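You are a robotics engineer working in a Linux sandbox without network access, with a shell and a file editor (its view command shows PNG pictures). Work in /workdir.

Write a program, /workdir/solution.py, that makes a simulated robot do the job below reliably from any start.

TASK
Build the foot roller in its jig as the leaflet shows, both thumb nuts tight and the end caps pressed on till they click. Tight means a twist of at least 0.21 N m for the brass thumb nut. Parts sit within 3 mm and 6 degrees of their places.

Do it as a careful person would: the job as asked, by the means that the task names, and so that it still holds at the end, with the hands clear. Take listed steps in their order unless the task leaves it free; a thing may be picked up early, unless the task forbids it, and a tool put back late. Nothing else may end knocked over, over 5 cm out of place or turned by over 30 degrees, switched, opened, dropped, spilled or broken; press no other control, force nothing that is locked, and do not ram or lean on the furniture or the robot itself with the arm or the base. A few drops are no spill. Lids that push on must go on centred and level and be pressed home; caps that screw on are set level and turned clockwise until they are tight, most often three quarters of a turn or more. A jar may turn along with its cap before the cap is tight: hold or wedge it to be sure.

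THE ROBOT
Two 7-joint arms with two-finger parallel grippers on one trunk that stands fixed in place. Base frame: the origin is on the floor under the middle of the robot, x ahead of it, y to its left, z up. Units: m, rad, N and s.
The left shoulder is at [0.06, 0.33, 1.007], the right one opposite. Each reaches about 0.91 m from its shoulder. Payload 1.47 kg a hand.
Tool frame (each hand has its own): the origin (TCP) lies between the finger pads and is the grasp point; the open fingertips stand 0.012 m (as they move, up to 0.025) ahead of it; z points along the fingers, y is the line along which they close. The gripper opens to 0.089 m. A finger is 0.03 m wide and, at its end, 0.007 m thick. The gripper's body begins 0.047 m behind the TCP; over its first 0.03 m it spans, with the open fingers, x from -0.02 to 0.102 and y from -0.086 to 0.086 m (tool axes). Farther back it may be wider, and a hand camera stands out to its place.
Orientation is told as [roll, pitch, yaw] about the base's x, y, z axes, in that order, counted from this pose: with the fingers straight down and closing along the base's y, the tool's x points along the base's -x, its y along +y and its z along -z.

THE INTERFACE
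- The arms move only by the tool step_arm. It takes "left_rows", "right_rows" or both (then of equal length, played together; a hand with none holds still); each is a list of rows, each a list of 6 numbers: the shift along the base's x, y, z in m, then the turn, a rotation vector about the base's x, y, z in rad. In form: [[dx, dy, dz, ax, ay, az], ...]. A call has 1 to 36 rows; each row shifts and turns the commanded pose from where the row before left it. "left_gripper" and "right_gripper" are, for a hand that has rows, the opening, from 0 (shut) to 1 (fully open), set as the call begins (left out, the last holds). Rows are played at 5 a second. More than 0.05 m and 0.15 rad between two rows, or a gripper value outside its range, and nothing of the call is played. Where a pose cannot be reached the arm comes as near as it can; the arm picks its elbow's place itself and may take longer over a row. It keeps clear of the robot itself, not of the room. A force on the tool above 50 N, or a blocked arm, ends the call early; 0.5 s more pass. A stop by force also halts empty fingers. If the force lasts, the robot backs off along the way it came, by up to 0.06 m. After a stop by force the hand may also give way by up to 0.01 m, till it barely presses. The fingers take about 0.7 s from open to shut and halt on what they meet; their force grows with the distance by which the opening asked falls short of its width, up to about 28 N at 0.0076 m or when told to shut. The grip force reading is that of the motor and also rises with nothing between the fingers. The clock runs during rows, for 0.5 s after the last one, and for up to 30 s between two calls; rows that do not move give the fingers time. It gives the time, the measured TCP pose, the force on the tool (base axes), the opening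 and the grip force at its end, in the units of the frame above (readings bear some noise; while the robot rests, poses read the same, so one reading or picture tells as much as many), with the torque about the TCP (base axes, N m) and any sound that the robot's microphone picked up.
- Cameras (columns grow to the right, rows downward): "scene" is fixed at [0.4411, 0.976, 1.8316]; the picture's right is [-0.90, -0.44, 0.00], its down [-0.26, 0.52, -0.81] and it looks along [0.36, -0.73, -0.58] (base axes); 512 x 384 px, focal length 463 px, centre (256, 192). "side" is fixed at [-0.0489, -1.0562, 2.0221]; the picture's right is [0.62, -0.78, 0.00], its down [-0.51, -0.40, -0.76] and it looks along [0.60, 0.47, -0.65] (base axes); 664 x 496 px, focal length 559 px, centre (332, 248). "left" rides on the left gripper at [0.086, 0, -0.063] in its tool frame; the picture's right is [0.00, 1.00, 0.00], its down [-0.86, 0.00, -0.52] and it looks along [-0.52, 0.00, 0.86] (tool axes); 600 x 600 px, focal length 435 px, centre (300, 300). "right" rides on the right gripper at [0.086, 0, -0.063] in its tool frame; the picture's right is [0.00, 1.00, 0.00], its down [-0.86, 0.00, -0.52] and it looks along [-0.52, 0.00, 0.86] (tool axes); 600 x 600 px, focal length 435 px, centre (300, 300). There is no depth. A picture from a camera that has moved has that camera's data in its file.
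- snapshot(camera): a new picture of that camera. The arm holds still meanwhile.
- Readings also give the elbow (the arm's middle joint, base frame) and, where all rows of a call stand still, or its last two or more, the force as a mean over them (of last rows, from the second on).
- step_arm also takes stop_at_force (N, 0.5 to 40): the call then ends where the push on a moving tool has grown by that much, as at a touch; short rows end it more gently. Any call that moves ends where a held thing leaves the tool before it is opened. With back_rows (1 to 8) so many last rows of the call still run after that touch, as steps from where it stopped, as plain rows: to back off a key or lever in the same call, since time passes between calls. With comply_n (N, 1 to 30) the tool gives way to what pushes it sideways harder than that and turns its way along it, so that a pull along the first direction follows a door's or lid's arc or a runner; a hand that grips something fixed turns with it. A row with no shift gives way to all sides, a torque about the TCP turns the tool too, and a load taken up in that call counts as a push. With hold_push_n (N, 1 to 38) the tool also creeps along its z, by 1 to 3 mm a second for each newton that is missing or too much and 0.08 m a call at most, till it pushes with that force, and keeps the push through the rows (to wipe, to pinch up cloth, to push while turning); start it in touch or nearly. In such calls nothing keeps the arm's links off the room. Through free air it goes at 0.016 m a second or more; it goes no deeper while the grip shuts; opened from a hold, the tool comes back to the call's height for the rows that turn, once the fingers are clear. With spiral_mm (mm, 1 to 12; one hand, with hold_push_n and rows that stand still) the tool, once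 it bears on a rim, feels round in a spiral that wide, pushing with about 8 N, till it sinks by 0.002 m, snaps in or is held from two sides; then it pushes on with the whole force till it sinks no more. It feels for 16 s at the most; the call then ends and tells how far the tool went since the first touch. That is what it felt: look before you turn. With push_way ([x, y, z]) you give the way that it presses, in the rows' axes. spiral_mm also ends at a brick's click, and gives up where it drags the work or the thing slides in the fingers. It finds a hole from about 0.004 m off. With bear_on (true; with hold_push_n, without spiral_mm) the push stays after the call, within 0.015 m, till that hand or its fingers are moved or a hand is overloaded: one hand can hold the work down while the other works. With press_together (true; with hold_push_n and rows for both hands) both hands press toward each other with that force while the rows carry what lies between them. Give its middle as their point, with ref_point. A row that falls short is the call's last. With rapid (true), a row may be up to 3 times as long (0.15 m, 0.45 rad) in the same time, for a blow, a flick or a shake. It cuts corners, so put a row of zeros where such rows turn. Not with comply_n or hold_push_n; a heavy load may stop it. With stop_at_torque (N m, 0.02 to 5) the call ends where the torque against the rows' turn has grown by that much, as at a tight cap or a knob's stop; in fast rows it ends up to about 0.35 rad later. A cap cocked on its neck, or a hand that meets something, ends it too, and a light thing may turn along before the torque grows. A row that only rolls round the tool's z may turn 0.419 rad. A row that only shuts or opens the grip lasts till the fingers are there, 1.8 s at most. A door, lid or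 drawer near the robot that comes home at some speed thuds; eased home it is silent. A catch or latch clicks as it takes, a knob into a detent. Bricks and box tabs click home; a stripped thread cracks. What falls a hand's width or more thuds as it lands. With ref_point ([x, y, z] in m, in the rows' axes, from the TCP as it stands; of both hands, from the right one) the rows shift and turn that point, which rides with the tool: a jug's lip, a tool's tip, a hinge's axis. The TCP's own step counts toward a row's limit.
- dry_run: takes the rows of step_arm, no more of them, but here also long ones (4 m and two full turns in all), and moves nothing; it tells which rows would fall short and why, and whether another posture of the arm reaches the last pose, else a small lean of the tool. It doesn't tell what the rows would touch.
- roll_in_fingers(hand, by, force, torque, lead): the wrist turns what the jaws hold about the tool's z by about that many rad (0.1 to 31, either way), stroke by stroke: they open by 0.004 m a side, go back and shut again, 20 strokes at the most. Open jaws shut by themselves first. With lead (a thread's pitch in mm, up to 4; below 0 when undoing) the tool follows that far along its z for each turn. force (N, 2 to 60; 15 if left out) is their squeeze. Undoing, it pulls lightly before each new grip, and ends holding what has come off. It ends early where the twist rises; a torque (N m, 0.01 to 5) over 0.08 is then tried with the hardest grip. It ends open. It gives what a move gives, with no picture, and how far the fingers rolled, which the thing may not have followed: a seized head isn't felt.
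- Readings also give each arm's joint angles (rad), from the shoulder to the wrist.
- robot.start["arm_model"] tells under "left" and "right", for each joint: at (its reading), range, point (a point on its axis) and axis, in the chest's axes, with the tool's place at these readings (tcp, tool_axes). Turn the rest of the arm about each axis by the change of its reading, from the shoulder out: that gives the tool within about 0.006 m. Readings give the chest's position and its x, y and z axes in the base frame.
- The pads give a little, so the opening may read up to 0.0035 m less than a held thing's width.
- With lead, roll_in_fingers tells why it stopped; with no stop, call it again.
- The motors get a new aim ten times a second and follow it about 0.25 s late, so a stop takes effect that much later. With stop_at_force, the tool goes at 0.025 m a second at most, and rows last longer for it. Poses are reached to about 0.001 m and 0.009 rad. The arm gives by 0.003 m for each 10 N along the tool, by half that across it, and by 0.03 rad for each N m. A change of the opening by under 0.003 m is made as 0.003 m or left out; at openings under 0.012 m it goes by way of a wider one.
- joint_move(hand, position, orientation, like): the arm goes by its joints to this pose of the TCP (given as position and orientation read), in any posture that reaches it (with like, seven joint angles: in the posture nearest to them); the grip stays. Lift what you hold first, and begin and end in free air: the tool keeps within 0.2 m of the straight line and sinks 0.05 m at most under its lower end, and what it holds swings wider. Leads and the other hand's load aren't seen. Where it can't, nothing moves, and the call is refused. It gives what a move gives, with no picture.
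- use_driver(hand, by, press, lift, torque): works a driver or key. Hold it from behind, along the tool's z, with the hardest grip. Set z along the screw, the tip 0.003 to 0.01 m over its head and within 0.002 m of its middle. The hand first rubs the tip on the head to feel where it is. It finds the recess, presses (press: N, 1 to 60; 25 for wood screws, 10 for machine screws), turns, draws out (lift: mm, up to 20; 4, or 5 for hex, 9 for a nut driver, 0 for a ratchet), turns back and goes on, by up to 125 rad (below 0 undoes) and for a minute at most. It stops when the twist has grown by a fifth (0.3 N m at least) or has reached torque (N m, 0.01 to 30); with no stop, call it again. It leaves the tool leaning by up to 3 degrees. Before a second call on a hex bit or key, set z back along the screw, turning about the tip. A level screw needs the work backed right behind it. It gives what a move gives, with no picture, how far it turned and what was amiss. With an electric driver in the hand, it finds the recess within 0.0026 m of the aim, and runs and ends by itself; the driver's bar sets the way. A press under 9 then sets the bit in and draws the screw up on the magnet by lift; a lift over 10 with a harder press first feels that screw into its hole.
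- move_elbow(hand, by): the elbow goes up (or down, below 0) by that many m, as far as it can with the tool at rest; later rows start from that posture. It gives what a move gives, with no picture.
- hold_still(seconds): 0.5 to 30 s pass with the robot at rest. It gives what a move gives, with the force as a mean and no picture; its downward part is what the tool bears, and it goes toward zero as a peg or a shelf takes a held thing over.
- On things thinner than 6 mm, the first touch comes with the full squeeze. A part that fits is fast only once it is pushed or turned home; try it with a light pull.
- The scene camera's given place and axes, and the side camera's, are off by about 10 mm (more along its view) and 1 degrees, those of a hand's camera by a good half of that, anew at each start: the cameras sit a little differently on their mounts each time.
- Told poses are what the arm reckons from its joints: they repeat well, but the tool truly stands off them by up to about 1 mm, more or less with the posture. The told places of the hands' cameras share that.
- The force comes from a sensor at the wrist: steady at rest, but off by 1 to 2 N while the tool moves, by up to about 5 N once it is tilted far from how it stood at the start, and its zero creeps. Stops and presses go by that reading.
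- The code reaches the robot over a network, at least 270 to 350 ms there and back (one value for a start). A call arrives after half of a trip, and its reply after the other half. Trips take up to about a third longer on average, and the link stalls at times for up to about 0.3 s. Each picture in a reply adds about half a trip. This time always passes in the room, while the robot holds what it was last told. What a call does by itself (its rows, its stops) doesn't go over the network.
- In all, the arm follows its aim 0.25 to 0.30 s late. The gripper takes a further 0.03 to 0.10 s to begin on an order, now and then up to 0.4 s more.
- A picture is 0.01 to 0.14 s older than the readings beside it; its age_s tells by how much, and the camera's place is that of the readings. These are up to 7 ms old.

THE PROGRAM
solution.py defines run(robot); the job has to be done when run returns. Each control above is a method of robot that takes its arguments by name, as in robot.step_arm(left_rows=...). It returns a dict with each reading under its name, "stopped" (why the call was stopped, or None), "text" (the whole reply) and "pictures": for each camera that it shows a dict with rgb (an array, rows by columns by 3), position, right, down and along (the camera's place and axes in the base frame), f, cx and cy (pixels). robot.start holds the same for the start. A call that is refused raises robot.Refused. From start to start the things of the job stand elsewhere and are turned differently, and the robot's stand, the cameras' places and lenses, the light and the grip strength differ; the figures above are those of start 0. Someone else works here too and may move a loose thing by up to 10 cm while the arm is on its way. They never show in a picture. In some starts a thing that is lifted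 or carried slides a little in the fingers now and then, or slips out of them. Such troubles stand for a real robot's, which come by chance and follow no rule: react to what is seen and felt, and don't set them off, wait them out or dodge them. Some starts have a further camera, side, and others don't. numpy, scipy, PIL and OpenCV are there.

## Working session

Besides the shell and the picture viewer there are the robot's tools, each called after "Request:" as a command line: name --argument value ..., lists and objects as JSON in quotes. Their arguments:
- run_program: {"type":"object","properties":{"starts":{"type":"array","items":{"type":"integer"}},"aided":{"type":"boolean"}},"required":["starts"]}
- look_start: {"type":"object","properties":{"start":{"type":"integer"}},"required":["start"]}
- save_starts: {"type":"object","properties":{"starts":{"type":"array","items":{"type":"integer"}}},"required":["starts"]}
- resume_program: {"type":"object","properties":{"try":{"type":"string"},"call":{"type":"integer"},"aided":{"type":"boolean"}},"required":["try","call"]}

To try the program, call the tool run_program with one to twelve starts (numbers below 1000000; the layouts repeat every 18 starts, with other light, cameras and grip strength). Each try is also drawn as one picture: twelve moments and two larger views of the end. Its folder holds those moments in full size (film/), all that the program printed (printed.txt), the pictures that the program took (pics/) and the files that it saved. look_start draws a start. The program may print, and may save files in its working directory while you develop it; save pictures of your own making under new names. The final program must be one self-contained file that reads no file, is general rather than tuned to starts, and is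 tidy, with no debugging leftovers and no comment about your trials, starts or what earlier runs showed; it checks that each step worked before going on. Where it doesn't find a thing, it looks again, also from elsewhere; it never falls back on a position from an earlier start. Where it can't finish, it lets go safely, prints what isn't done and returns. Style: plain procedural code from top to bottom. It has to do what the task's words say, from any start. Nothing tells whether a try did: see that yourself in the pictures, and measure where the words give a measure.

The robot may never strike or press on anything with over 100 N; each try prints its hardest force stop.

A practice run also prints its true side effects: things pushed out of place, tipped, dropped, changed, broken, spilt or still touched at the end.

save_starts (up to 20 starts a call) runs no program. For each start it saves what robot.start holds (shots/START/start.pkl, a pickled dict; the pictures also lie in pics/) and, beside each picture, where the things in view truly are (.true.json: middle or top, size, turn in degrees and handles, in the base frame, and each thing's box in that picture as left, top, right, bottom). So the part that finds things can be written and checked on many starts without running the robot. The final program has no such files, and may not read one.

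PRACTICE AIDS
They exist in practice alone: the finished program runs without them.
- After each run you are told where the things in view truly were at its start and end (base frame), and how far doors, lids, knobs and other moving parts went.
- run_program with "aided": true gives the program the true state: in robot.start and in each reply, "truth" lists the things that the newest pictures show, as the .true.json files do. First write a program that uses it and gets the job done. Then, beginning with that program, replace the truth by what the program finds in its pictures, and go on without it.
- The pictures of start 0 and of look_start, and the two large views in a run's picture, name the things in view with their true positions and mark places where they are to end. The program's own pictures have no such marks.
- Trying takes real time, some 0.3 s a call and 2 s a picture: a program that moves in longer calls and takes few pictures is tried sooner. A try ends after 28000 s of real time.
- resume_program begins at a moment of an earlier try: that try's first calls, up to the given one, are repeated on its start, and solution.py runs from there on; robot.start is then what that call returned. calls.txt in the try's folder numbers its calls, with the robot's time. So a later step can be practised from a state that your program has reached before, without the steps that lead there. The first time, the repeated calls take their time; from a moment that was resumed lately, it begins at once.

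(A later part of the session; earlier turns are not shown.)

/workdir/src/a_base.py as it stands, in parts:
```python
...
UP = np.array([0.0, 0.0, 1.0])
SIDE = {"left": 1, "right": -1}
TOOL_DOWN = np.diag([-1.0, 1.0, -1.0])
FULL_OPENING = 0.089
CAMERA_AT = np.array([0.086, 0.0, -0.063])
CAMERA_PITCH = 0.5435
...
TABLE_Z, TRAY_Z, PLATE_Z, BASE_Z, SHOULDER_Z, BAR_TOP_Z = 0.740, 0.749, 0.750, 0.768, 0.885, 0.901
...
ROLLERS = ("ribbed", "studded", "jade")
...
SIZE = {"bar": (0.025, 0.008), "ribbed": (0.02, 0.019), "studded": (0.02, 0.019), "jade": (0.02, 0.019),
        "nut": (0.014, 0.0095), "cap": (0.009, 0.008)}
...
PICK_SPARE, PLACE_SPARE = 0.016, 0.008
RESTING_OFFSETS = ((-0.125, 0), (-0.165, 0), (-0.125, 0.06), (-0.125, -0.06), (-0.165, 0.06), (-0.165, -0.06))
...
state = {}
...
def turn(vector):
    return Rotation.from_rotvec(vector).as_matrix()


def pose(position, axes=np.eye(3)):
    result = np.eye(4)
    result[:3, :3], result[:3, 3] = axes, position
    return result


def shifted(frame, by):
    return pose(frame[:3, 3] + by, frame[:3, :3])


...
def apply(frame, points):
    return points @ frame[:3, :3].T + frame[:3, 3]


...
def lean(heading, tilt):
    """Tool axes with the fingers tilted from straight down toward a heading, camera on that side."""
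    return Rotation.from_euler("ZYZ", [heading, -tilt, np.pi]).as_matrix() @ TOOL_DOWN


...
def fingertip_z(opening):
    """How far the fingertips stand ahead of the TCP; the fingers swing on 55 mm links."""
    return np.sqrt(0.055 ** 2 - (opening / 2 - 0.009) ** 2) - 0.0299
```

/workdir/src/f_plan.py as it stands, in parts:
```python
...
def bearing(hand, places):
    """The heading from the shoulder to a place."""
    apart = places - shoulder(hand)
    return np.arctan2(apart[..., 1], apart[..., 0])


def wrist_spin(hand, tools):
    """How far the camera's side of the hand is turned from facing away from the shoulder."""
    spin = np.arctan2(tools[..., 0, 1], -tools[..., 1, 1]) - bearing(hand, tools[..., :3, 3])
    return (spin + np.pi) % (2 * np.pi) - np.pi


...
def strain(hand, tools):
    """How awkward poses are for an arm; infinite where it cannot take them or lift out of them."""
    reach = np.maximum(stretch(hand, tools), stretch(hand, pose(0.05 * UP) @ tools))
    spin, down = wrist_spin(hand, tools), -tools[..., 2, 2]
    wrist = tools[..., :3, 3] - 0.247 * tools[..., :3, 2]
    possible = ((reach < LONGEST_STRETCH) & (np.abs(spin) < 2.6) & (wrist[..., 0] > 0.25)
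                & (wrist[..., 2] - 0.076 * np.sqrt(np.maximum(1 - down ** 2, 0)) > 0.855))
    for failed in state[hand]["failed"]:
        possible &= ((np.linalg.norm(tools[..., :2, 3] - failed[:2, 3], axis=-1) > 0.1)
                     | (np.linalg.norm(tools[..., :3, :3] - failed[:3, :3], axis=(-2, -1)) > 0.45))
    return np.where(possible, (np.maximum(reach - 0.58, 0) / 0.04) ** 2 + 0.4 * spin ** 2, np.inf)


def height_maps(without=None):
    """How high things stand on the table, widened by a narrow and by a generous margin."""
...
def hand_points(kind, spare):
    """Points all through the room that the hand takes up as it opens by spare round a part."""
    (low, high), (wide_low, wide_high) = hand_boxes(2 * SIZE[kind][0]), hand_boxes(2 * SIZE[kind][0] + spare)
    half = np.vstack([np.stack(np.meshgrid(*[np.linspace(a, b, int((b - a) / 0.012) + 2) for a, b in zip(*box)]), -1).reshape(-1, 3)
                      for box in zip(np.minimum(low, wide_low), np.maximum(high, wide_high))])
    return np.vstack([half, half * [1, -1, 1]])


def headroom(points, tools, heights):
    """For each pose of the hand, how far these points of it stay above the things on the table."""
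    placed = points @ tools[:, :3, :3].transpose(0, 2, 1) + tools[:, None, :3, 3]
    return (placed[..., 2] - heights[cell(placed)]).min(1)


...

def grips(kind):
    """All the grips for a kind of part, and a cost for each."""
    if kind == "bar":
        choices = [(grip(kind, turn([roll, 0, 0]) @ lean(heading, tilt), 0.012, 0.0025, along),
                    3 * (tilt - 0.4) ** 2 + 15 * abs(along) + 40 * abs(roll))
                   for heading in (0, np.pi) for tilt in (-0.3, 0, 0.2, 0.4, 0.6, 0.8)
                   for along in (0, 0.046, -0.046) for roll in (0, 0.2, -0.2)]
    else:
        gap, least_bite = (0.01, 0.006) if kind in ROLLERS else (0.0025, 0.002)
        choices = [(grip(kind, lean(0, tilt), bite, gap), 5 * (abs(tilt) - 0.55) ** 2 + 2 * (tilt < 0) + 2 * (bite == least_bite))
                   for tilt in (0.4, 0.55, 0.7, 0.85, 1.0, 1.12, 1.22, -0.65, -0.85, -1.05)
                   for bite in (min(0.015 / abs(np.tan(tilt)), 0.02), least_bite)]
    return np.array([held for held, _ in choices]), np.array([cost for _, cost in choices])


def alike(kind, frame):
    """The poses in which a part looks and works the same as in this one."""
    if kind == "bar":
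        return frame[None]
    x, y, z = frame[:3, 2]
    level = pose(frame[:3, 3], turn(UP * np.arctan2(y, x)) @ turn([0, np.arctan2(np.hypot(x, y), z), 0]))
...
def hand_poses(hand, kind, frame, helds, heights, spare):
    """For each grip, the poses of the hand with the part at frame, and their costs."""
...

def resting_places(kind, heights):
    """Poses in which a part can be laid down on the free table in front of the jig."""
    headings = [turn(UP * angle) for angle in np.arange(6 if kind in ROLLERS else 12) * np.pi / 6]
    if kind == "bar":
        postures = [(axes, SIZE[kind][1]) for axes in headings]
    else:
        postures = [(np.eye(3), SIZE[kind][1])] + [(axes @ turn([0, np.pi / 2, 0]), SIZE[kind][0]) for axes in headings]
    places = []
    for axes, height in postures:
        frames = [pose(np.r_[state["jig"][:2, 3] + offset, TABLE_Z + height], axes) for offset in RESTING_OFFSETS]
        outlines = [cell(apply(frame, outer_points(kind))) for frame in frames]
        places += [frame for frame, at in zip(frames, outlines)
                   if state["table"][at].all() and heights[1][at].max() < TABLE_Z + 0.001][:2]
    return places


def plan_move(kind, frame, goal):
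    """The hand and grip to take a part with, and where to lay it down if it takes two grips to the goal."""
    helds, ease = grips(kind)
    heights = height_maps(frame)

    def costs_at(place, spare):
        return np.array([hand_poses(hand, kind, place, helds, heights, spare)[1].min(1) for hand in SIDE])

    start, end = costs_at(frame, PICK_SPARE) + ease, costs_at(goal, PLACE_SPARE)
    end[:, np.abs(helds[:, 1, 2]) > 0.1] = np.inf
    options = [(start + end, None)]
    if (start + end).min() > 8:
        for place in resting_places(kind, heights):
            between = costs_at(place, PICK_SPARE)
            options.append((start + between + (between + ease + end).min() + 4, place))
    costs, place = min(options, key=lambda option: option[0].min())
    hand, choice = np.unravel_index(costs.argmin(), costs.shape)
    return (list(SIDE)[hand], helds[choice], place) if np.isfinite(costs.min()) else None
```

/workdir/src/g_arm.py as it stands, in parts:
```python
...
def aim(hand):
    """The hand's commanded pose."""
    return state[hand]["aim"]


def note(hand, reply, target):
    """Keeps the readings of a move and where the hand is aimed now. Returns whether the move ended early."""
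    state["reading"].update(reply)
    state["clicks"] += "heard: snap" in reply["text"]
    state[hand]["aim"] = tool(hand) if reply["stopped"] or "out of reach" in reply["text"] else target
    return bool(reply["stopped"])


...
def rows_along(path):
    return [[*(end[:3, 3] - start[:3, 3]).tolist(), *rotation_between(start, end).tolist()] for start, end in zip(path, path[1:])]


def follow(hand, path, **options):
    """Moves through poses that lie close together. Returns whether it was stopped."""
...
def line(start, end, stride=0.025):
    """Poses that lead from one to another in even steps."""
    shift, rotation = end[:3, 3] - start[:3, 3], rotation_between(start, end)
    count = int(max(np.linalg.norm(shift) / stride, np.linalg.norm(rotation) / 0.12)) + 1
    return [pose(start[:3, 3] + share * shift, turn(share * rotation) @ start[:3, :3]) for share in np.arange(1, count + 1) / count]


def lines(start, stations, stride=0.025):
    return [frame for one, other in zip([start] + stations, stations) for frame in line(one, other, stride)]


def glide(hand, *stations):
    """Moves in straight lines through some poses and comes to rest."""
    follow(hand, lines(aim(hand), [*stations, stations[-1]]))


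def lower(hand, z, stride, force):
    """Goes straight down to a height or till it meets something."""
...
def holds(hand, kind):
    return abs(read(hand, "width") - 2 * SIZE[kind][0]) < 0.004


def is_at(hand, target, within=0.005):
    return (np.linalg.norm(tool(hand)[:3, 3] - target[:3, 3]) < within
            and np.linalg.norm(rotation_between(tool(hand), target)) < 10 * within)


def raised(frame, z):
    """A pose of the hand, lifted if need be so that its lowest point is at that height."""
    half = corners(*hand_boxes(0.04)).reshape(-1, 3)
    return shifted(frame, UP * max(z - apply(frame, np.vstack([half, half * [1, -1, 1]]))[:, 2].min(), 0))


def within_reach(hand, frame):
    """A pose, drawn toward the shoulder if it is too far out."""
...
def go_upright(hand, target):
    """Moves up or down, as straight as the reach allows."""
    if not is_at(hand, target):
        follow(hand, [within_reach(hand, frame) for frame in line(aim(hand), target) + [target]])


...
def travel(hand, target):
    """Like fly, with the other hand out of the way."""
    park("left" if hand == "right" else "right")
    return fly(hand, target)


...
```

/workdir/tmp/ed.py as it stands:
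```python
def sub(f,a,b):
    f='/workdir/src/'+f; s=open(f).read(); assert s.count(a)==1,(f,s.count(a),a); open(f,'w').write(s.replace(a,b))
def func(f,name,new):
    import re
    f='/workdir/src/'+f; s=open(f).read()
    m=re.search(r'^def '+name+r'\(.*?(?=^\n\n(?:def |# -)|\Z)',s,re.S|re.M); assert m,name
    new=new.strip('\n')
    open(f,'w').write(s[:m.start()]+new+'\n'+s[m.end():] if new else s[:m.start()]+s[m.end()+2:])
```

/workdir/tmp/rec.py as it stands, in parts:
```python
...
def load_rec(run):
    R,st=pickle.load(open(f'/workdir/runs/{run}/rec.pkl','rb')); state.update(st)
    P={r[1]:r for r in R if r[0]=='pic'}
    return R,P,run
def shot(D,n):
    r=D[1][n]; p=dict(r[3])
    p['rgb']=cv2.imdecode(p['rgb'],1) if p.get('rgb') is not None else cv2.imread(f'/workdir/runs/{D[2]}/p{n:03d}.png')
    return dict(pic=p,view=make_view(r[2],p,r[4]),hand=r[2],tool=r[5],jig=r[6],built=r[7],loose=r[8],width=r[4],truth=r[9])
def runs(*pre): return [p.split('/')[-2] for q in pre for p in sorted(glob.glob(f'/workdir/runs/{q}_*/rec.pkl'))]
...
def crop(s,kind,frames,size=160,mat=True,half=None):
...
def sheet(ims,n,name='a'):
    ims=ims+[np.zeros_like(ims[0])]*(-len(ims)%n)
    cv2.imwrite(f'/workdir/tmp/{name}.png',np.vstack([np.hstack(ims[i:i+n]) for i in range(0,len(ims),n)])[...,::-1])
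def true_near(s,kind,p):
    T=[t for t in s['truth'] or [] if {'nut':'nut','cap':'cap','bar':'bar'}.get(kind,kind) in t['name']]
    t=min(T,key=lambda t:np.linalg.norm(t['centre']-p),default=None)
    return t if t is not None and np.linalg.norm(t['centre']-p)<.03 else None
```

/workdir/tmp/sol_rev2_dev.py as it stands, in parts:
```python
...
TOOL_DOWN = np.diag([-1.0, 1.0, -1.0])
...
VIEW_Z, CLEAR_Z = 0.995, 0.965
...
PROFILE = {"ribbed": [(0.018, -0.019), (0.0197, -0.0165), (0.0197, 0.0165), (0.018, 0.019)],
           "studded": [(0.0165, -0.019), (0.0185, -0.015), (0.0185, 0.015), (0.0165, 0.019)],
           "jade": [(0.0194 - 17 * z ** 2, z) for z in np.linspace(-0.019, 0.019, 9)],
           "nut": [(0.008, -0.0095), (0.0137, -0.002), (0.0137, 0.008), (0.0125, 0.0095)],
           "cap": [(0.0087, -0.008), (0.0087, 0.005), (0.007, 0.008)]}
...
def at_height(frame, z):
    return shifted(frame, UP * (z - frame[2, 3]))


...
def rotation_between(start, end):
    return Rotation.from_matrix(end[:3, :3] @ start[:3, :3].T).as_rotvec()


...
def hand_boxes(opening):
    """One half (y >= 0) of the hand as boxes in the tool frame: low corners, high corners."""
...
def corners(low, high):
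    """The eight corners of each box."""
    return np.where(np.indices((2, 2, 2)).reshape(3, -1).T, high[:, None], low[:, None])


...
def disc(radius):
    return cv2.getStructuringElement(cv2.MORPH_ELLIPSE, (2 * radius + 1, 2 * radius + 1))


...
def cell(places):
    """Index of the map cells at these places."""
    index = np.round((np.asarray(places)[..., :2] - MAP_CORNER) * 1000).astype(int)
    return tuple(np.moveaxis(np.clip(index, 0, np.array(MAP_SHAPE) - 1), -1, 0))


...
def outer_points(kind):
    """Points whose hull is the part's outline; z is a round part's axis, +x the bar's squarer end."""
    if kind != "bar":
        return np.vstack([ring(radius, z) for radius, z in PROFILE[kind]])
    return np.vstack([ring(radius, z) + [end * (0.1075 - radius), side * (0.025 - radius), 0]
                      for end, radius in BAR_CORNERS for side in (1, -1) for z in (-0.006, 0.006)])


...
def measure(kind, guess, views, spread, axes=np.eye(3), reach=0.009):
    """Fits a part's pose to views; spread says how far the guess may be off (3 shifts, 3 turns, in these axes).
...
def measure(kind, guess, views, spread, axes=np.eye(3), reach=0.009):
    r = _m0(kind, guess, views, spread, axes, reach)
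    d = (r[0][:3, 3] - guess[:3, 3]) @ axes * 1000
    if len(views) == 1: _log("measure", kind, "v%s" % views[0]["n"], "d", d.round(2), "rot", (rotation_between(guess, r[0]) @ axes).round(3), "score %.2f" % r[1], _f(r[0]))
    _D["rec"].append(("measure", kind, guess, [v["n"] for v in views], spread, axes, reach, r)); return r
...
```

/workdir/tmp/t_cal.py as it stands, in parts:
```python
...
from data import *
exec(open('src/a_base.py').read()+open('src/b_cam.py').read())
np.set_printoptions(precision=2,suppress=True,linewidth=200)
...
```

```bash
cd /workdir && for r in runs/016_*; do n=$(grep -n -m1 REFUSED $r/log.txt | cut -d: -f1); [ -n "$n" ] && { echo "== $r"; sed -n "$((n-32)),$((n+8))p" $r/log.txt | grep "joint \|REFUSED\|plan_move\|< fly\|> inspect\|> feel" | sed 's/cpu.*//; s/F \[.*Tz/Tz/; s/  */ /g' | cut -c1-210; }; done | head -50
```

```text
== runs/016_start57
 654.5 > inspect right ribbed P(-0.0091 0.0002 0.0164|z 0.64 -0.00 -0.76|x 0.76 0.00 0.64) P(0.6786 -0.2217 0.9143|z 0.32 0.56 -0.76|x 0.38 0.66 0.64)
 664.8 > feel_down right ribbed P(0.6788 -0.2217 0.9136|z 0.32 0.56 -0.76|x 0.38 0.66 0.64) ((0,0,0),(0.0012,0,0),(0.0006,0.001039,0),(-0.0006,0.001039,0))
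 691.2 !! REFUSED joint_move it found no way there; nothing moved
 694.5 < fly right P(0.5108 -0.2187 0.9950|z 0.72 0.00 -0.70|x 0.70 -0.00 0.72) = True 
 694.5 < plan_move bar P(0.7044 -0.5670 0.7570|z 0.00 0.00 1.00|x -0.14 0.99 0.00) = (right,P(-0.0018 0.0000 0.0198|z 0.20 -0.00 -0.98|x -0.98 0.00 -0.20),None) 
== runs/016_start60
 438.9 . #219 l joint 0 0.5086 -0.0221 0.9956 e(-0.3 0.2 0.6) Tz -0.01 w 0.0483 0.0 [ 1.2 0. -0.4 2.1 -1. 0.6 1.6] 
 438.9 < fly left P(0.5089 -0.0223 0.9950|z 0.72 0.00 -0.70|x 0.70 -0.00 0.72) = True 
 438.9 < plan_move studded P(0.6094 -0.2307 0.7680|z 0.00 0.00 1.00|x 0.17 0.99 0.00) = (left,P(-0.0083 0.0000 0.0175|z 0.52 -0.00 -0.85|x 0.85 -0.00 0.52),None) 
 442.9 . #221 l joint 0 0.6182 -0.0968 0.9951 e(0.4 -0.4 0.1) Tz -0.02 w 0.0483 0.1 [ 0.8 0.4 -0.2 1.6 0.3 0.6 -0.3] 
 442.9 < fly left P(0.6178 -0.0964 0.9950|z 0.36 -0.37 -0.86|x 0.60 -0.61 0.52) = True 
 445.3 . #223 l joint 0 0.4755 -0.2361 0.9958 e(0.6 0.3 0.8) Tz 0.0 w 0.0483 0.0 [ 1. 0.4 -0. 1.6 -0.1 0.6 0.3] 
 445.3 < fly left P(0.4749 -0.2364 0.9950|z 0.36 -0.37 -0.86|x 0.60 -0.61 0.52) = True 
 445.3 < plan_move studded P(0.6089 -0.2303 0.7690|z 0.32 0.95 0.00|x -0.70 0.24 -0.67) = (right,P(-0.0069 0.0000 0.0201|z 0.90 -0.00 -0.44|x 0.44 -0.00 0.90),None) 
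 451.4 . #226 l joint 0 0.4198 0.5597 1.0999 e(-0.2 -0.3 -0.1) Tz -0.01 w 0.0483 0.1 [-1.4 -0.6 0.5 2.3 0.8 1.1 -1.1] 
 451.4 < fly left P(0.4200 0.5600 1.1000|z 0.52 0.00 -0.86|x 0.86 -0.00 0.52) = True 
 454.8 . #227 r joint 0 0.6140 -0.2159 0.9933 e(0.4 0.2 -0.2) Tz -0.05 w 0.0556 0.0 [ 0.7 0.6 -0.5 1.2 -0.1 1.6 -1. ] 
 457.2 < fly right P(0.6136 -0.2161 0.8340|z -0.14 -0.41 -0.90|x 0.29 0.85 -0.44) = True 
 464.3 > inspect right studded P(0.0005 0.0016 0.0159|z 0.90 0.00 -0.44|x 0.44 -0.00 0.90) P(0.6675 -0.0774 0.9015|z 0.64 0.64 -0.44|x 0.31 0.31 0.90)
 467.8 !! REFUSED joint_move it found no way there; nothing moved
 473.2 < fly right P(0.6109 -0.1340 0.9675|z 0.64 0.64 -0.44|x 0.31 0.31 0.90) = True 
== runs/016_start62
 331.9 < fly right P(0.5159 0.1831 0.9950|z 0.40 0.33 -0.86|x 0.66 0.55 0.52) = True 
 334.6 . #172 r joint 0 0.6455 0.0303 0.9950 e(1.0 0.3 0.0) Tz 0.01 w 0.0566 0.1 [ 0.7 0.4 -0.2 1.7 0.3 0.6 -0.4] 
 334.6 < fly right P(0.6445 0.0299 0.9950|z 0.40 0.33 -0.86|x 0.66 0.55 0.52) = True 
 334.6 < plan_move studded P(0.8077 0.2015 0.7680|z 0.00 0.00 1.00|x 0.39 0.92 0.00) = (left,P(-0.0092 0.0000 0.0171|z 0.64 -0.00 -0.76|x 0.76 -0.00 0.64),None) 
 339.1 . #174 r joint 0 0.4202 -0.5598 1.1000 e(0.2 0.2 -0.0) Tz 0.01 w 0.0566 0.2 [-1.4 -0.6 0.5 2.3 0.8 1.1 -1.2] 
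 339.1 < fly right P(0.4200 -0.5600 1.1000|z 0.52 0.00 -0.86|x 0.86 -0.00 0.52) = True 
 342.9 . #175 l joint 0 0.7357 0.3162 0.9944 e(-0.2 0.9 -0.6) Tz -0.01 w 0.048 0.1 [ 0.3 0.4 -0.4 1.7 0.4 0.6 -0.4] 
 342.9 < fly left P(0.7359 0.3153 0.9950|z 0.51 -0.09 -0.86|x 0.84 -0.14 0.52) = True 
 345.9 . #177 l joint 0 0.7013 0.1185 0.9948 e(-0.8 0.4 -0.2) Tz -0.02 w 0.048 0.1 [-0. 0.4 0.4 1.7 -0.4 0.6 0.4] 
 345.9 < fly left P(0.7021 0.1182 0.9950|z 0.51 -0.09 -0.86|x 0.84 -0.14 0.52) = True 
 345.9 < plan_move studded P(0.8056 0.2053 0.7600|z -0.98 0.21 -0.00|x -0.01 -0.05 -1.00) = (left,P(0.0079 -0.0000 0.0199|z -0.87 0.00 -0.50|x 0.50 -0.00 -0.87),None) 
 350.9 . #180 l joint 0 0.7891 0.2089 0.9932 e(-0.1 0.1 -0.0) Tz -0.01 w 0.0562 0.0 [ 0.2 0.6 0. 1.4 0. 0.7 -0.1] 
 353.4 < fly left P(0.7892 0.2087 0.8233|z 0.49 -0.10 -0.87|x 0.85 -0.18 0.50) = True 
 360.3 > inspect left studded P(0.0085 0.0001 0.0194|z -0.87 -0.00 -0.50|x 0.50 0.00 -0.87) P(0.7253 -0.0185 0.9115|z 0.22 -0.84 -0.50|x -0.13 0.48 -0.87)
 364.0 !! REFUSED joint_move it found no way there; nothing moved
 367.4 < fly left P(0.7460 -0.0958 1.0155|z 0.22 -0.84 -0.50|x -0.13 0.48 -0.87) = False 
== runs/016_start64
 293.7 . #139 l joint 0 0.5078 0.0694 0.9951 e(-0.3 0.6 0.1) Tz -0.09 w 0.048 0.0 [ 0.4 -0.2 0.2 2.4 -1.1 0.4 1.5] 
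 293.7 < fly left P(0.5081 0.0688 0.9950|z 0.72 0.00 -0.70|x 0.70 -0.00 0.72) = True 
 293.7 < plan_move jade P(0.7410 0.2500 0.7680|z 0.00 0.00 1.00|x -1.00 0.00 0.00) = (left,P(-0.0083 0.0000 0.0175|z 0.52 -0.00 -0.85|x 0.85 -0.00 0.52),None) 
 297.5 . #141 l joint 0 0.6637 0.3604 0.9956 e(0.4 0.6 0.6) Tz -0.08 w 0.048 0.1 [ 0.1 0.1 -0.2 2. 0.3 0.5 -0.4] 
 297.5 < fly left P(0.6633 0.3598 0.9950|z 0.51 -0.06 -0.86|x 0.85 -0.10 0.52) = True 
 300.2 . #143 l joint 0 0.6399 0.1615 0.9952 e(-0.1 0.3 0.2) Tz -0.07 w 0.048 0.0 [ 0.2 0.1 0.1 2. -0.2 0.5 0.4] 
 300.2 < fly left P(0.6400 0.1612 0.9950|z 0.51 -0.06 -0.86|x 0.85 -0.10 0.52) = True 
 300.2 < plan_move jade P(0.7472 0.2519 0.7600|z 0.99 -0.14 -0.00|x 0.01 0.09 -1.00) = (left,P(0.0079 -0.0000 0.0199|z -0.87 0.00 -0.50|x 0.50 -0.00 -0.87),None) 
 304.2 . #146 l joint 0 0.7310 0.2545 0.9936 e(0.5 0.3 0.3) Tz -0.05 w 0.056 0.1 [ 0.4 0.4 -0.4 1.7 0.3 0.6 -0.2] 
 306.7 < fly left P(0.7305 0.2542 0.8233|z 0.49 -0.07 -0.87|x 0.86 -0.12 0.50) = True 
```

```bash
cd /workdir/tmp && python - <<'E'
from rec import *
D=load_rec('016_start58'); ims=[]
ns=sorted(D[1]); print(ns[-1])
a=shot(D,6); b=shot(D,ns[-1]); c=shot(D,ns[-4])
for n in ns[-16:]:
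    s=shot(D,n); print(n,s['tool'][:3,3],end=';')
for s in (a,):
    ims.append(s['pic']['rgb'])
best=min(ns[-20:],key=lambda n:np.linalg.norm(D[1][n][3]['position'][:2]-[.534,-.219]))
ims.append(shot(D,best)['pic']['rgb']); sheet(ims,2)
E
```

```text
102
87 [ 0.57 -0.15  1.08];88 [0.57  0.351 1.08 ];89 [0.57  0.15  1.081];90 [ 0.57  -0.018  1.081];91 [ 0.47  -0.51   1.111];92 [ 0.47  -0.309  1.109];93 [ 0.47 -0.11  1.11];94 [0.47 0.39 1.11];95 [0.47  0.19  1.109];96 [0.471 0.021 1.11 ];97 [ 0.629 -0.6    1.081];98 [ 0.632 -0.401  1.08 ];99 [ 0.63  -0.201  1.08 ];100 [0.631 0.3   1.081];101 [0.63  0.099 1.079];102 [ 0.63  -0.071  1.08 ];
```

View /workdir/tmp/a.png

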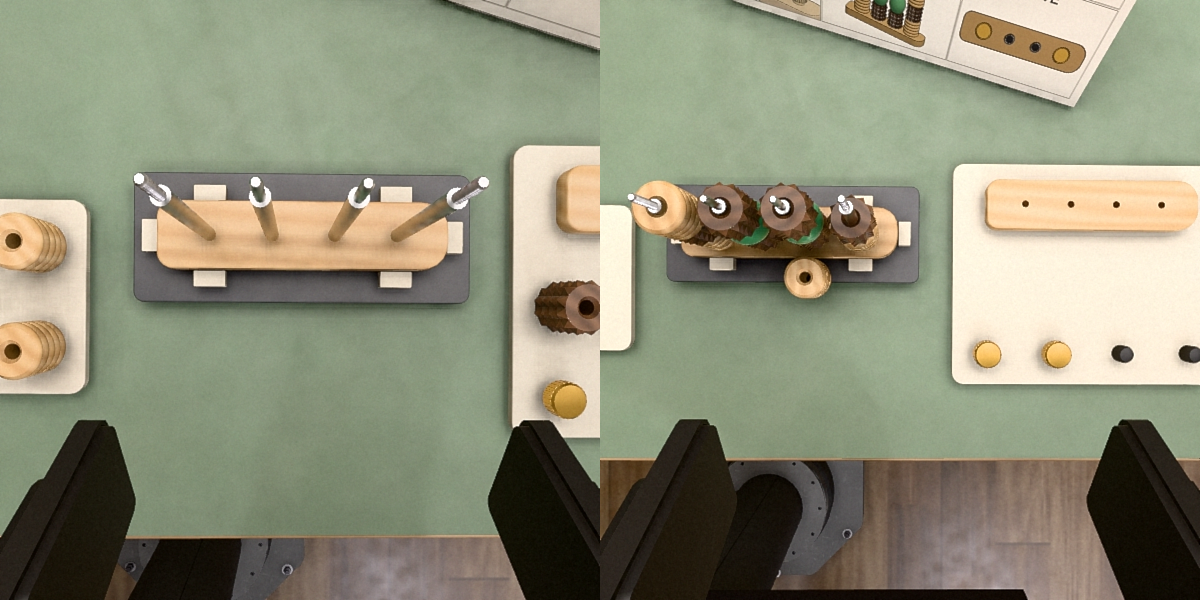

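```bash
cd /workdir && cp -r src tmp/src_rev2 && cd tmp && python - <<'E'
from ed import *
# ---------------- planner
sub('f_plan.py',"(np.abs(spin) < 2.6) & (wrist[..., 0] > 0.25)","(np.abs(spin) + 0.7 * np.arccos(np.clip(down, -1, 1)) < 2.7) & (wrist[..., 0] > 0.25)")
func('f_plan.py','grip','''
def grip(kind, axes, bite, gap=None, along=0.0):
    """A part's pose in the tool frame when gripped with these tool axes.

    Its axis crosses the pads at bite behind the fingertips, and the fingers end at gap above its foot.
    """
    width = 2 * SIZE[kind][0]
    place = [along, 0, 0] - axes[:, 2] * (fingertip_z(width) - bite)
    if gap is not None:
        pad = corners(*hand_boxes(width))[0]
        place[2] = gap - SIZE[kind][1] - (np.vstack([pad, pad * [1, -1, 1]]) @ axes[2]).min()
    return np.linalg.inv(pose(place, axes))
''')
func('f_plan.py','grips','''
def grips(kind):
    """All the grips for a kind of part, and a cost for each."""
    if kind == "bar":
        choices = [(grip(kind, turn([roll, 0, 0]) @ lean(heading, tilt), 0.012, 0.0025, along),
                    3 * (tilt - 0.4) ** 2 + 15 * abs(along) + 40 * abs(roll))
                   for heading in (0, np.pi) for tilt in (-0.3, 0, 0.2, 0.4, 0.6, 0.8)
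                   for along in (0, 0.046, -0.046) for roll in (0, 0.2, -0.2)]
    else:
        gap, least_bite = (0.01, 0.006) if kind in ROLLERS else (0.0025, 0.004)
        choices = [(grip(kind, lean(0, tilt), bite, gap), 4 * (abs(tilt) - 0.55) ** 2 + 2 * (tilt < 0) + extra)
                   for tilt in (0.4, 0.55, 0.7, 0.85, 0.95, 1.1, 1.22, 1.4, -0.65, -0.85, -1.05)
                   for bite, extra in ((np.clip(0.015 / abs(np.tan(tilt)), least_bite, 0.02), 0), (least_bite, 2))]
        choices.append((grip(kind, lean(0, np.pi / 2), 0.006), 2))
        if kind in ROLLERS:
            choices.append((grip(kind, turn([np.pi / 2, 0, 0]), 0.008), 2))
        else:
            choices += [(held @ UPSIDE_DOWN, cost) for held, cost in choices]
    return np.array([held for held, _ in choices]), np.array([cost for _, cost in choices])
''')
func('f_plan.py','resting_places','''
def resting(kind, place, axes):
    """The pose of a part that rests with these axes on the table, a tray or the jig's plate."""
    ground = TRAY_Z if state["tray"][cell(place)] else TABLE_Z
    return pose(np.r_[place[:2], ground - (outer_points(kind) @ axes[2]).min()], axes)


def resting_places(kind, heights):
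    """Poses in which a part can be laid down on the free table in front of the jig."""
    headings = [turn(UP * angle) for angle in np.arange(6 if kind in ROLLERS else 12) * np.pi / 6]
    places = []
    for axes in headings if kind == "bar" else [np.eye(3)] + [heading @ turn([0, np.pi / 2, 0]) for heading in headings]:
        frames = [resting(kind, state["jig"][:2, 3] + offset, axes) for offset in RESTING_OFFSETS]
        outlines = [cell(apply(frame, outer_points(kind))) for frame in frames]
        places += [frame for frame, at in zip(frames, outlines)
                   if state["inner table"][at].all() and heights[1][at].max() < TABLE_Z + 0.001][:2]
    return places
''')
func('f_plan.py','plan_move','''
def plan_move(kind, frame, goal):
    """The hand and grip to take a part with, and where to lay it down if it takes two grips to the goal."""
    helds, ease = grips(kind)
    heights = height_maps(frame)

    def costs_at(place, spare):
        return np.array([hand_poses(hand, kind, place, helds, heights, spare)[1].min(1) for hand in SIDE])

    start, end = costs_at(frame, PICK_SPARE) + ease, costs_at(goal, PLACE_SPARE)
    askew, camera_below, from_below = np.abs(helds[:, 1, 2]) > 0.1, helds[:, 0, 2] < -0.35, helds[:, 2, 2] > -0.1
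    end[:, askew | camera_below | from_below] = np.inf
    options = [(start + end, None)]
    if (start + end).min() > 8 and start.min() < np.inf:
        for place in resting_places(kind, heights):
            between = costs_at(place, PICK_SPARE)
            onward = (between + ease + end).min() + 4
            options.append((start + between + onward, place))
            if kind in ("nut", "cap") and onward < np.inf:
                above = shifted(place, 0.012 * UP)
                options.append((start + costs_at(above, PLACE_SPARE) + onward + 5, above))
    costs, place = min(options, key=lambda option: option[0].min())
    hand, choice = np.unravel_index(costs.argmin(), costs.shape)
    return (list(SIDE)[hand], helds[choice], place) if np.isfinite(costs.min()) else None
''')
sub('f_plan.py','state["inner table"][at].all()','inner_table[at].all()')
sub('f_plan.py','''    places = []
    for axes in headings if''','''    inner_table, places = cv2.erode(state["table"], disc(10)), []
    for axes in headings if''')
sub('a_base.py','TOOL_DOWN = np.diag([-1.0, 1.0, -1.0])\n','TOOL_DOWN = np.diag([-1.0, 1.0, -1.0])\nUPSIDE_DOWN = np.diag([1.0, -1.0, -1.0, 1.0])\n')
E
python - <<'E'
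from rec import *
for run in runs('016'):
    D=load_rec(run); t=state['table']; j=D[1][8][6]; 
    col=cell(j[:3,3])[1]; xs=np.nonzero(t[:,col])[0]; ys=np.nonzero(t[cell(j[:3,3])[0]])[0]
    print(run,j[:2,3],'table x %.3f..%.3f y %.2f..%.2f'%(.25+xs.min()/1e3,.25+xs.max()/1e3,-.9+ys.min()/1e3,-.9+ys.max()/1e3))
E
```

```text
016_start55 [ 0.73 -0.2 ] table x 0.502..0.907 y -0.79..0.39
016_start57 [ 0.681 -0.15 ] table x 0.454..0.910 y -0.74..0.44
016_start58 [ 0.581 -0.2  ] table x 0.354..0.907 y -0.79..0.39
016_start59 [ 0.73 -0.  ] table x 0.501..0.912 y -0.59..0.59
016_start60 [0.68  0.001] table x 0.452..0.905 y -0.59..0.59
016_start62 [ 0.731 -0.102] table x 0.501..0.902 y -0.69..0.49
016_start64 [0.68 0.  ] table x 0.451..0.906 y -0.59..0.58
016_start65 [ 0.681 -0.201] table x 0.453..0.906 y -0.78..0.39
016_start68 [ 0.58  -0.101] table x 0.353..0.904 y -0.69..0.49
016_start69 [ 0.731 -0.051] table x 0.502..0.908 y -0.64..0.54
016_start70 [ 0.63 -0.15] table x 0.404..0.920 y -0.74..0.44
016_start71 [ 0.68 -0.05] table x 0.452..0.908 y -0.64..0.54
```

```bash
cd /workdir/tmp && python - <<'E'
from ed import *
sub('f_plan.py','inner_table[at].all()','state["table"][at].all()')
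sub('f_plan.py','inner_table, places = cv2.erode(state["table"], disc(10)), []','places = []')
func('g_arm.py','glide','''
def glide(hand, *stations):
    """Moves in straight lines through some poses and comes to rest. Returns whether it got to the last."""
    follow(hand, lines(aim(hand), [*stations, stations[-1]]))
    return is_at(hand, stations[-1])
''')
func('g_arm.py','fly','''
def move_by_joints(hand, target):
    """Swings the arm to a pose, into its easiest posture there. Returns whether it got there."""
    side = SIDE[hand]
    posture = [float(-side * bearing(hand, target[:3, 3])), 0.3, 0, 1.3, 0, 0.8, float(side * wrist_spin(hand, target))]
    try:
        note(hand, state["robot"].joint_move(
            hand=hand, position=(target[:3, 3] - state[hand]["offset"]).tolist(),
            orientation=Rotation.from_matrix(target[:3, :3] @ TOOL_DOWN).as_euler("xyz").tolist(), like=posture), target)
    except state["robot"].Refused:
        return False
    return is_at(hand, target)


def is_in_reach(hand, stations):
    """Whether the arm, from its present posture, can follow straight lines through these poses."""
    rows = rows_along([aim(hand)] + stations)
    return len(rows) <= 36 and "every row is in reach" in state["robot"].dry_run(**{f"{hand}_rows": rows})["text"]


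def fly(hand, target):
    """Takes a hand over all that is on the table to a pose. Returns whether it got there."""
    go_upright(hand, raised(aim(hand), CLEAR_Z))
    above = within_reach(hand, raised(target, CLEAR_Z))
    high_up = pose([0.6, 0.33 * SIDE[hand], 1.15], lean(0, 0.9))
    if (move_by_joints(hand, above) or is_in_reach(hand, [above]) and glide(hand, above)
            or move_by_joints(hand, high_up) and move_by_joints(hand, above)):
        go_upright(hand, target)
    arrived = is_at(hand, within_reach(hand, target))
    if not arrived:
        state[hand]["failed"].append(target)
    return arrived
''')
func('g_arm.py','carry','''
def carry(hand, kind, held, target, onward=()):
    """Takes the held part to a pose, no higher than the things on the way demand. Returns success.

    Where the arm could not follow that way and go on through the onward poses, it goes by its joints.
    """
    start = aim(hand)
    route = np.array([start] + line(start, at_height(target, start[2, 3]), 0.02))
    points = np.vstack([hand_points(kind, 0), apply(held, outer_points(kind))])
    levels = maximum_filter1d(start[2, 3] + 0.012 - headroom(points, route, height_maps()[1]), 3)
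    levels[-1] = max(levels[-1], target[2, 3])
    levels = np.minimum(np.maximum.accumulate(levels), np.maximum.accumulate(levels[::-1])[::-1])
    stations = [within_reach(hand, frame) for frame in [*map(at_height, route, levels), target]]
    if route[:, 2, 2].max() < -0.6 and is_in_reach(hand, stations[:-2:2] + stations[-2:] + list(onward)):
        glide(hand, *stations)
    return holds(hand, kind) and (is_at(hand, stations[-1]) or travel(hand, target)) and holds(hand, kind)
''')
E
sed -n 1,5p ../src/g_arm.py
```

```text
# ---------------------------------------------------------------- moving the arms

def read(hand, name):
```

```bash
cd /workdir/tmp && cat > t8.py <<'E'
from rec import *
ims=[]; st={}
for run in runs(*sys.argv[1:]):
    D=load_rec(run); R=[r for r in D[0] if r[0]=='measure']
    for a,b in zip(R,R[1:]):
        if a[4][0]==1e-6:
            s=shot(D,a[3][0]); d=(b[7][0][:3,3]-a[2][:3,3])*1e3; rot=np.linalg.norm(rotation_between(a[2],b[7][0]))
            st.setdefault(a[1],[]).append(a[7][1])
            if b[7][1]>a[7][1]+.1 or a[7][1]<.5:
                t=true_near(s,a[1],a[2][:3,3])
                print(run[9:],a[3],a[1],'still %.2f slid %.2f'%(a[7][1],b[7][1]),d.round(1),'%.2f'%rot,'true',None if t is None else (((t['centre']-a[2][:3,3])*1e3).round(0),t['tilt']))
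            if a[1]=='cap' or a[1]=='nut' and len(ims)%3==0: ims.append(crop(s,a[1],[a[2],b[7][0]],size=120,half=70))
for k,v in st.items(): print(k,len(v),np.percentile(v,[10,50,90]))
sheet(ims[:20],10)
E
python t8.py 016
```

```text
55 [17] studded still 0.66 slid 0.82 [1.3 2.2 7.2] 0.09 true (array([0., 1., 0.]), 0)
55 [53] studded still 0.66 slid 0.77 [ 2.4 -2.4  7.5] 0.06 true (array([ 1., -0., -1.]), 0)
55 [71] studded still 0.71 slid 0.82 [1.2 2.  6.8] 0.09 true (array([-0.,  0.,  0.]), 0)
57 [17] studded still 0.69 slid 0.81 [1.1 1.9 5.6] 0.05 true (array([-0.,  1.,  0.]), 0)
57 [23] studded still 0.61 slid 0.73 [1.5 2.5 6.4] 0.05 true (array([0., 0., 1.]), 0)
57 [50] jade still 0.44 slid 0.61 [ 0.   1.3 -1.8] 0.08 true (array([ 0.,  1., -0.]), 8)
57 [56] studded still 0.56 slid 0.75 [1.3 2.2 6.2] 0.06 true (array([-0.,  1.,  1.]), 0)
57 [86] bar still 0.82 slid 0.96 [ 0.  -0.8  1.5] 0.01 true (array([-0.,  0., -0.]), 0)
58 [17] studded still 0.66 slid 0.79 [1.4 2.4 6.5] 0.07 true (array([0., 1., 0.]), 0)
58 [23] studded still 0.66 slid 0.81 [1.5 2.6 6.6] 0.06 true (array([-0.,  1., -0.]), 0)
58 [58] studded still 0.69 slid 0.80 [ 2.  -2.   6.5] 0.08 true (array([ 1., -0., -0.]), 0)
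58 [76] studded still 0.69 slid 0.80 [1.6 2.6 7. ] 0.06 true (array([-1.,  1.,  0.]), 0)
59 [53] studded still 0.51 slid 0.67 [0.1 0.3 4.7] 0.05 true (array([-1., -1.,  0.]), 0)
59 [99] nut still 0.51 slid 0.89 [-1.3 -5.   2.6] 0.35 true (array([2., 4., 1.]), 37)
59 [105] nut still 0.52 slid 0.93 [-0.9 -3.3  1.8] 0.37 true (array([2., 6., 0.]), 35)
59 [106] nut still 0.33 slid 0.31 [-0.8 -3.   2.9] 0.04 true (array([ 2.,  7., -4.]), 10)
59 [111] nut still 0.50 slid 0.87 [-1.2 -4.4  2.2] 0.36 true (array([2., 4., 0.]), 32)
59 [128] nut still 0.43 slid 0.84 [ -2.7 -10.1   4. ] 0.29 true (array([0., 1., 3.]), 148)
59 [129] nut still 0.39 slid 0.42 [ 0.3  1.2 -2.7] 0.32 true (array([ 3., 11., -4.]), 168)
60 [24] studded still 0.71 slid 0.83 [ 1.  -1.8  5.4] 0.07 true (array([ 1., -1.,  1.]), 0)
60 [64] studded still 0.44 slid 0.52 [ 0.6  0.6 -9.7] 0.03 true (array([ -0.,   2., -10.]), 179)
60 [65] studded still 0.41 slid 0.51 [ 0.7  0.6 -9.5] 0.03 true (array([  0.,   3., -10.]), 180)
60 [83] studded still 0.68 slid 0.80 [1.5 2.7 7.5] 0.07 true (array([-1.,  1.,  0.]), 0)
60 [96] bar still 0.48 slid 0.94 [-0.1  0.1 -5.1] 0.01 true (array([-1.,  0., -6.]), 0)
60 [137] cap still 0.72 slid 0.95 [2.8 1.6 6.3] 0.00 true (array([ 1., -0.,  2.]), 18)
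60 [142] cap still 0.31 slid 0.73 [ 1.7  1.3 37.3] 0.11 true (array([ 1., -1., 10.]), 60)
60 [147] cap still 0.63 slid 0.94 [0.6 0.4 2.7] 0.17 true None
60 [153] cap still 0.42 slid 0.68 [ 1.7  0.9 26.1] 0.08 true (array([ 2.,  0., 10.]), 60)
60 [158] cap still 0.66 slid 0.92 [0.3 0.2 0.2] 0.24 true (array([-0.,  1.,  2.]), 18)
62 [29] studded still 0.66 slid 0.82 [1.5 2.6 7.7] 0.07 true (array([0., 2., 0.]), 0)
62 [35] studded still 0.63 slid 0.79 [1.5 2.7 7.8] 0.07 true (array([1., 2., 2.]), 0)
62 [60] studded still 0.25 slid 0.64 [  6.5 -11.3   1.6] 0.10 true (array([  4., -10.,   1.]), 176)
64 [42] jade still 0.58 slid 0.70 [ 0.  -1.4  1.3] 0.11 true (array([-0., -0., -0.]), 178)
64 [54] studded still 0.64 slid 0.80 [2.3 0.6 6.2] 0.08 true (array([ 0.,  1., -1.]), 0)
64 [72] studded still 0.66 slid 0.82 [1.4 2.3 6.3] 0.06 true (array([-1.,  1., -0.]), 1)
64 [84] bar still 0.82 slid 0.94 [0.  0.  1.7] 0.00 true (array([-1.,  0., -1.]), 0)
65 [23] studded still 0.65 slid 0.78 [1.6 2.7 7. ] 0.06 true (array([1., 1., 1.]), 1)
65 [29] ribbed still 0.30 slid 0.92 [  0.3  -0.2 -13. ] 0.02 true (array([  1.,   0., -15.]), 0)
65 [53] studded still 0.62 slid 0.82 [ 1.7 -1.8  7.4] 0.08 true (array([-0.,  1., -1.]), 0)
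65 [65] studded still 0.66 slid 0.80 [1.6 2.8 8. ] 0.06 true (array([0., 2., 1.]), 0)
65 [71] studded still 0.67 slid 0.79 [1.8 3.1 8.1] 0.06 true (array([0., 1., 1.]), 0)
65 [77] ribbed still 0.87 slid 0.98 [ 0.2 -0.2  1.7] 0.01 true (array([0., 1., 1.]), 0)
68 [17] studded still 0.62 slid 0.83 [ 0.4 -0.7  4. ] 0.02 true (array([ 1.,  0., -1.]), 2)
68 [23] studded still 0.67 slid 0.78 [1.2 2.1 6.1] 0.08 true (array([1., 1., 1.]), 0)
68 [34] ribbed still 0.78 slid 0.99 [ 0.5 -0.5 -0.6] 0.02 true (array([ 2., -1., -1.]), 1)
69 [17] studded still 0.70 slid 0.80 [1.2 2.1 4.6] 0.05 true (array([0., 1., 1.]), 0)
69 [53] studded still 0.70 slid 0.81 [1.4 2.4 4.6] 0.05 true (array([-0.,  1., -0.]), 1)
70 [17] studded still 0.67 slid 0.83 [1.5 2.5 7.4] 0.08 true (array([0., 2., 1.]), 0)
70 [23] studded still 0.72 slid 0.84 [1.6 2.7 6.9] 0.06 true (array([ 0.,  1., -1.]), 0)
70 [35] studded still 0.69 slid 0.80 [1.7 1.7 5.4] 0.01 true (array([1., 2., 1.]), 0)
70 [36] studded still 0.69 slid 0.81 [2.7 2.7 8.7] 0.07 true (array([1., 2., 2.]), 1)
70 [54] studded still 0.72 slid 0.82 [1.7 3.  7.7] 0.07 true (array([1., 2., 2.]), 0)
70 [55] studded still 0.70 slid 0.82 [1.7 3.  7.7] 0.08 true (array([1., 2., 2.]), 0)
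70 [67] studded still 0.37 slid 0.60 [ 0.  -3.1  0.3] 0.02 true (array([-0., -2., -1.]), 180)
70 [78] studded still 0.68 slid 0.81 [1.7 2.9 7.7] 0.08 true (array([1., 2., 2.]), 0)
71 [41] jade still 0.79 slid 0.92 [ 0.1 -0.1  1.6] 0.01 true (array([ 1., -1.,  0.]), 0)
ribbed 47 [0.789 0.933 0.966]
studded 69 [0.565 0.68  0.731]
jade 23 [0.657 0.842 0.871]
bar 9 [0.662 0.838 0.932]
nut 26 [0.463 0.909 0.941]
cap 14 [0.481 0.915 0.959]
```

View /workdir/tmp/a.png

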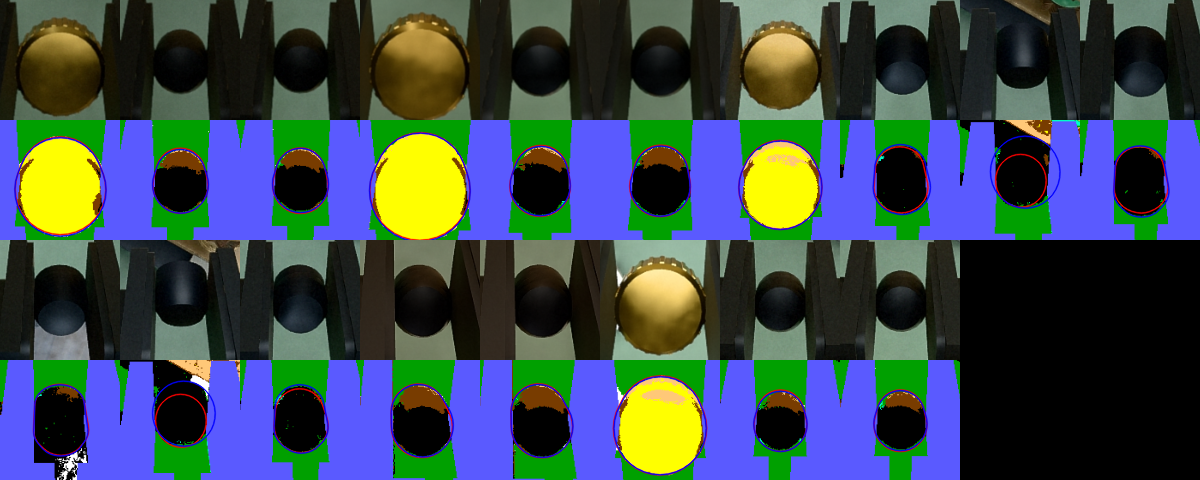

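```bash
cd /workdir/tmp && cat > t9.py <<'E'
from rec import *
from multiprocessing import Pool
cv2.setNumThreads(1)
PR=[(.0165,.0185,.015),(.0175,.019,.015),(.0175,.0195,.015),(.0185,.0195,.016),(.018,.02,.015)]
def one(run):
    D=load_rec(run); R=[r for r in D[0] if r[0]=='measure' and r[1]=='studded']; out=[]
    for a,b in zip(R,R[1:]):
        if a[4][0]==1e-6:
            s=shot(D,a[3][0]); t=true_near(s,'studded',a[2][:3,3])
            if t is None or np.linalg.norm(t['centre']-a[2][:3,3])>.004: continue
            row=[]
            for p in PR:
                PROFILE['studded']=[(p[0],-.019),(p[1],-p[2]),(p[1],p[2]),(p[0],.019)]
                s0=measure('studded',a[2],[s['view']],a[4],a[5],a[6])[1]; F,s1=measure('studded',b[2],[s['view']],b[4],b[5],b[6])
                row.append([s0,s1,*((F[:3,3]-a[2][:3,3])@b[5]*1e3)])
            out.append(('h',row))
    seen=set()
    for r in R:
        if len(r[3])==2 and tuple(r[3]) not in seen and r[4][3]==.15:
            seen.add(tuple(r[3])); S=[shot(D,n) for n in r[3]]; t=true_near(S[1],'studded',r[2][:3,3])
            if t is None or t['tilt']%180: continue
            row=[]
            for p in PR:
                PROFILE['studded']=[(p[0],-.019),(p[1],-p[2]),(p[1],p[2]),(p[0],.019)]
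                F,sc=measure('studded',r[2],[s['view'] for s in S],r[4]); row.append([sc,np.arccos(abs(F[2,2])),*((F[:3,3]-t['centre'])*1e3)])
            out.append(('f',row))
    return out
O=sum(Pool(2).map(one,runs('016')),[])
for k in 'hf':
    A=np.array([r for kk,r in O if kk==k]); print(k,len(A))
    for i,p in enumerate(PR): print(p,A[:,i].mean(0).round(2),A[:,i].std(0).round(2),'min',A[:,i,0].min().round(2),'maxgain/tilt',(A[:,i,1]-A[:,i,0]*(k=='h')).max().round(2))
E
python t9.py
```

```text
h 66
(0.0165, 0.0185, 0.015) [ 0.67  0.76  4.5   0.   -3.41] [0.06 0.07 2.31 0.01 1.67] min 0.37 maxgain/tilt 0.23
(0.0175, 0.019, 0.015) [ 0.72  0.74  1.42  0.   -0.67] [0.08 0.05 2.78 0.01 2.1 ] min 0.29 maxgain/tilt 0.31
(0.0175, 0.0195, 0.015) [0.73 0.75 0.12 0.   0.15] [0.09 0.06 2.76 0.01 2.08] min 0.29 maxgain/tilt 0.38
(0.0185, 0.0195, 0.016) [ 0.63  0.72 -1.41  0.    1.95] [0.08 0.05 2.38 0.01 1.85] min 0.2 maxgain/tilt 0.39
(0.018, 0.02, 0.015) [ 0.67  0.74 -1.84  0.    1.77] [0.1  0.06 2.91 0.01 2.27] min 0.24 maxgain/tilt 0.36
f 66
(0.0165, 0.0185, 0.015) [ 0.84  0.02  0.56 -0.05  0.9 ] [0.05 0.01 0.98 0.73 1.22] min 0.69 maxgain/tilt 0.04
(0.0175, 0.019, 0.015) [ 0.86  0.02  0.61 -0.08  0.61] [0.04 0.01 0.96 0.73 1.22] min 0.71 maxgain/tilt 0.04
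(0.0175, 0.0195, 0.015) [ 0.84  0.03  0.72 -0.01  0.28] [0.04 0.01 0.96 0.74 1.22] min 0.69 maxgain/tilt 0.06
(0.0185, 0.0195, 0.016) [ 0.81  0.04  0.76  0.1  -0.21] [0.04 0.02 0.93 0.71 1.33] min 0.66 maxgain/tilt 0.07
(0.018, 0.02, 0.015) [ 0.79  0.05  0.88  0.22 -0.2 ] [0.07 0.02 1.   0.75 1.25] min 0.53 maxgain/tilt 0.1
```

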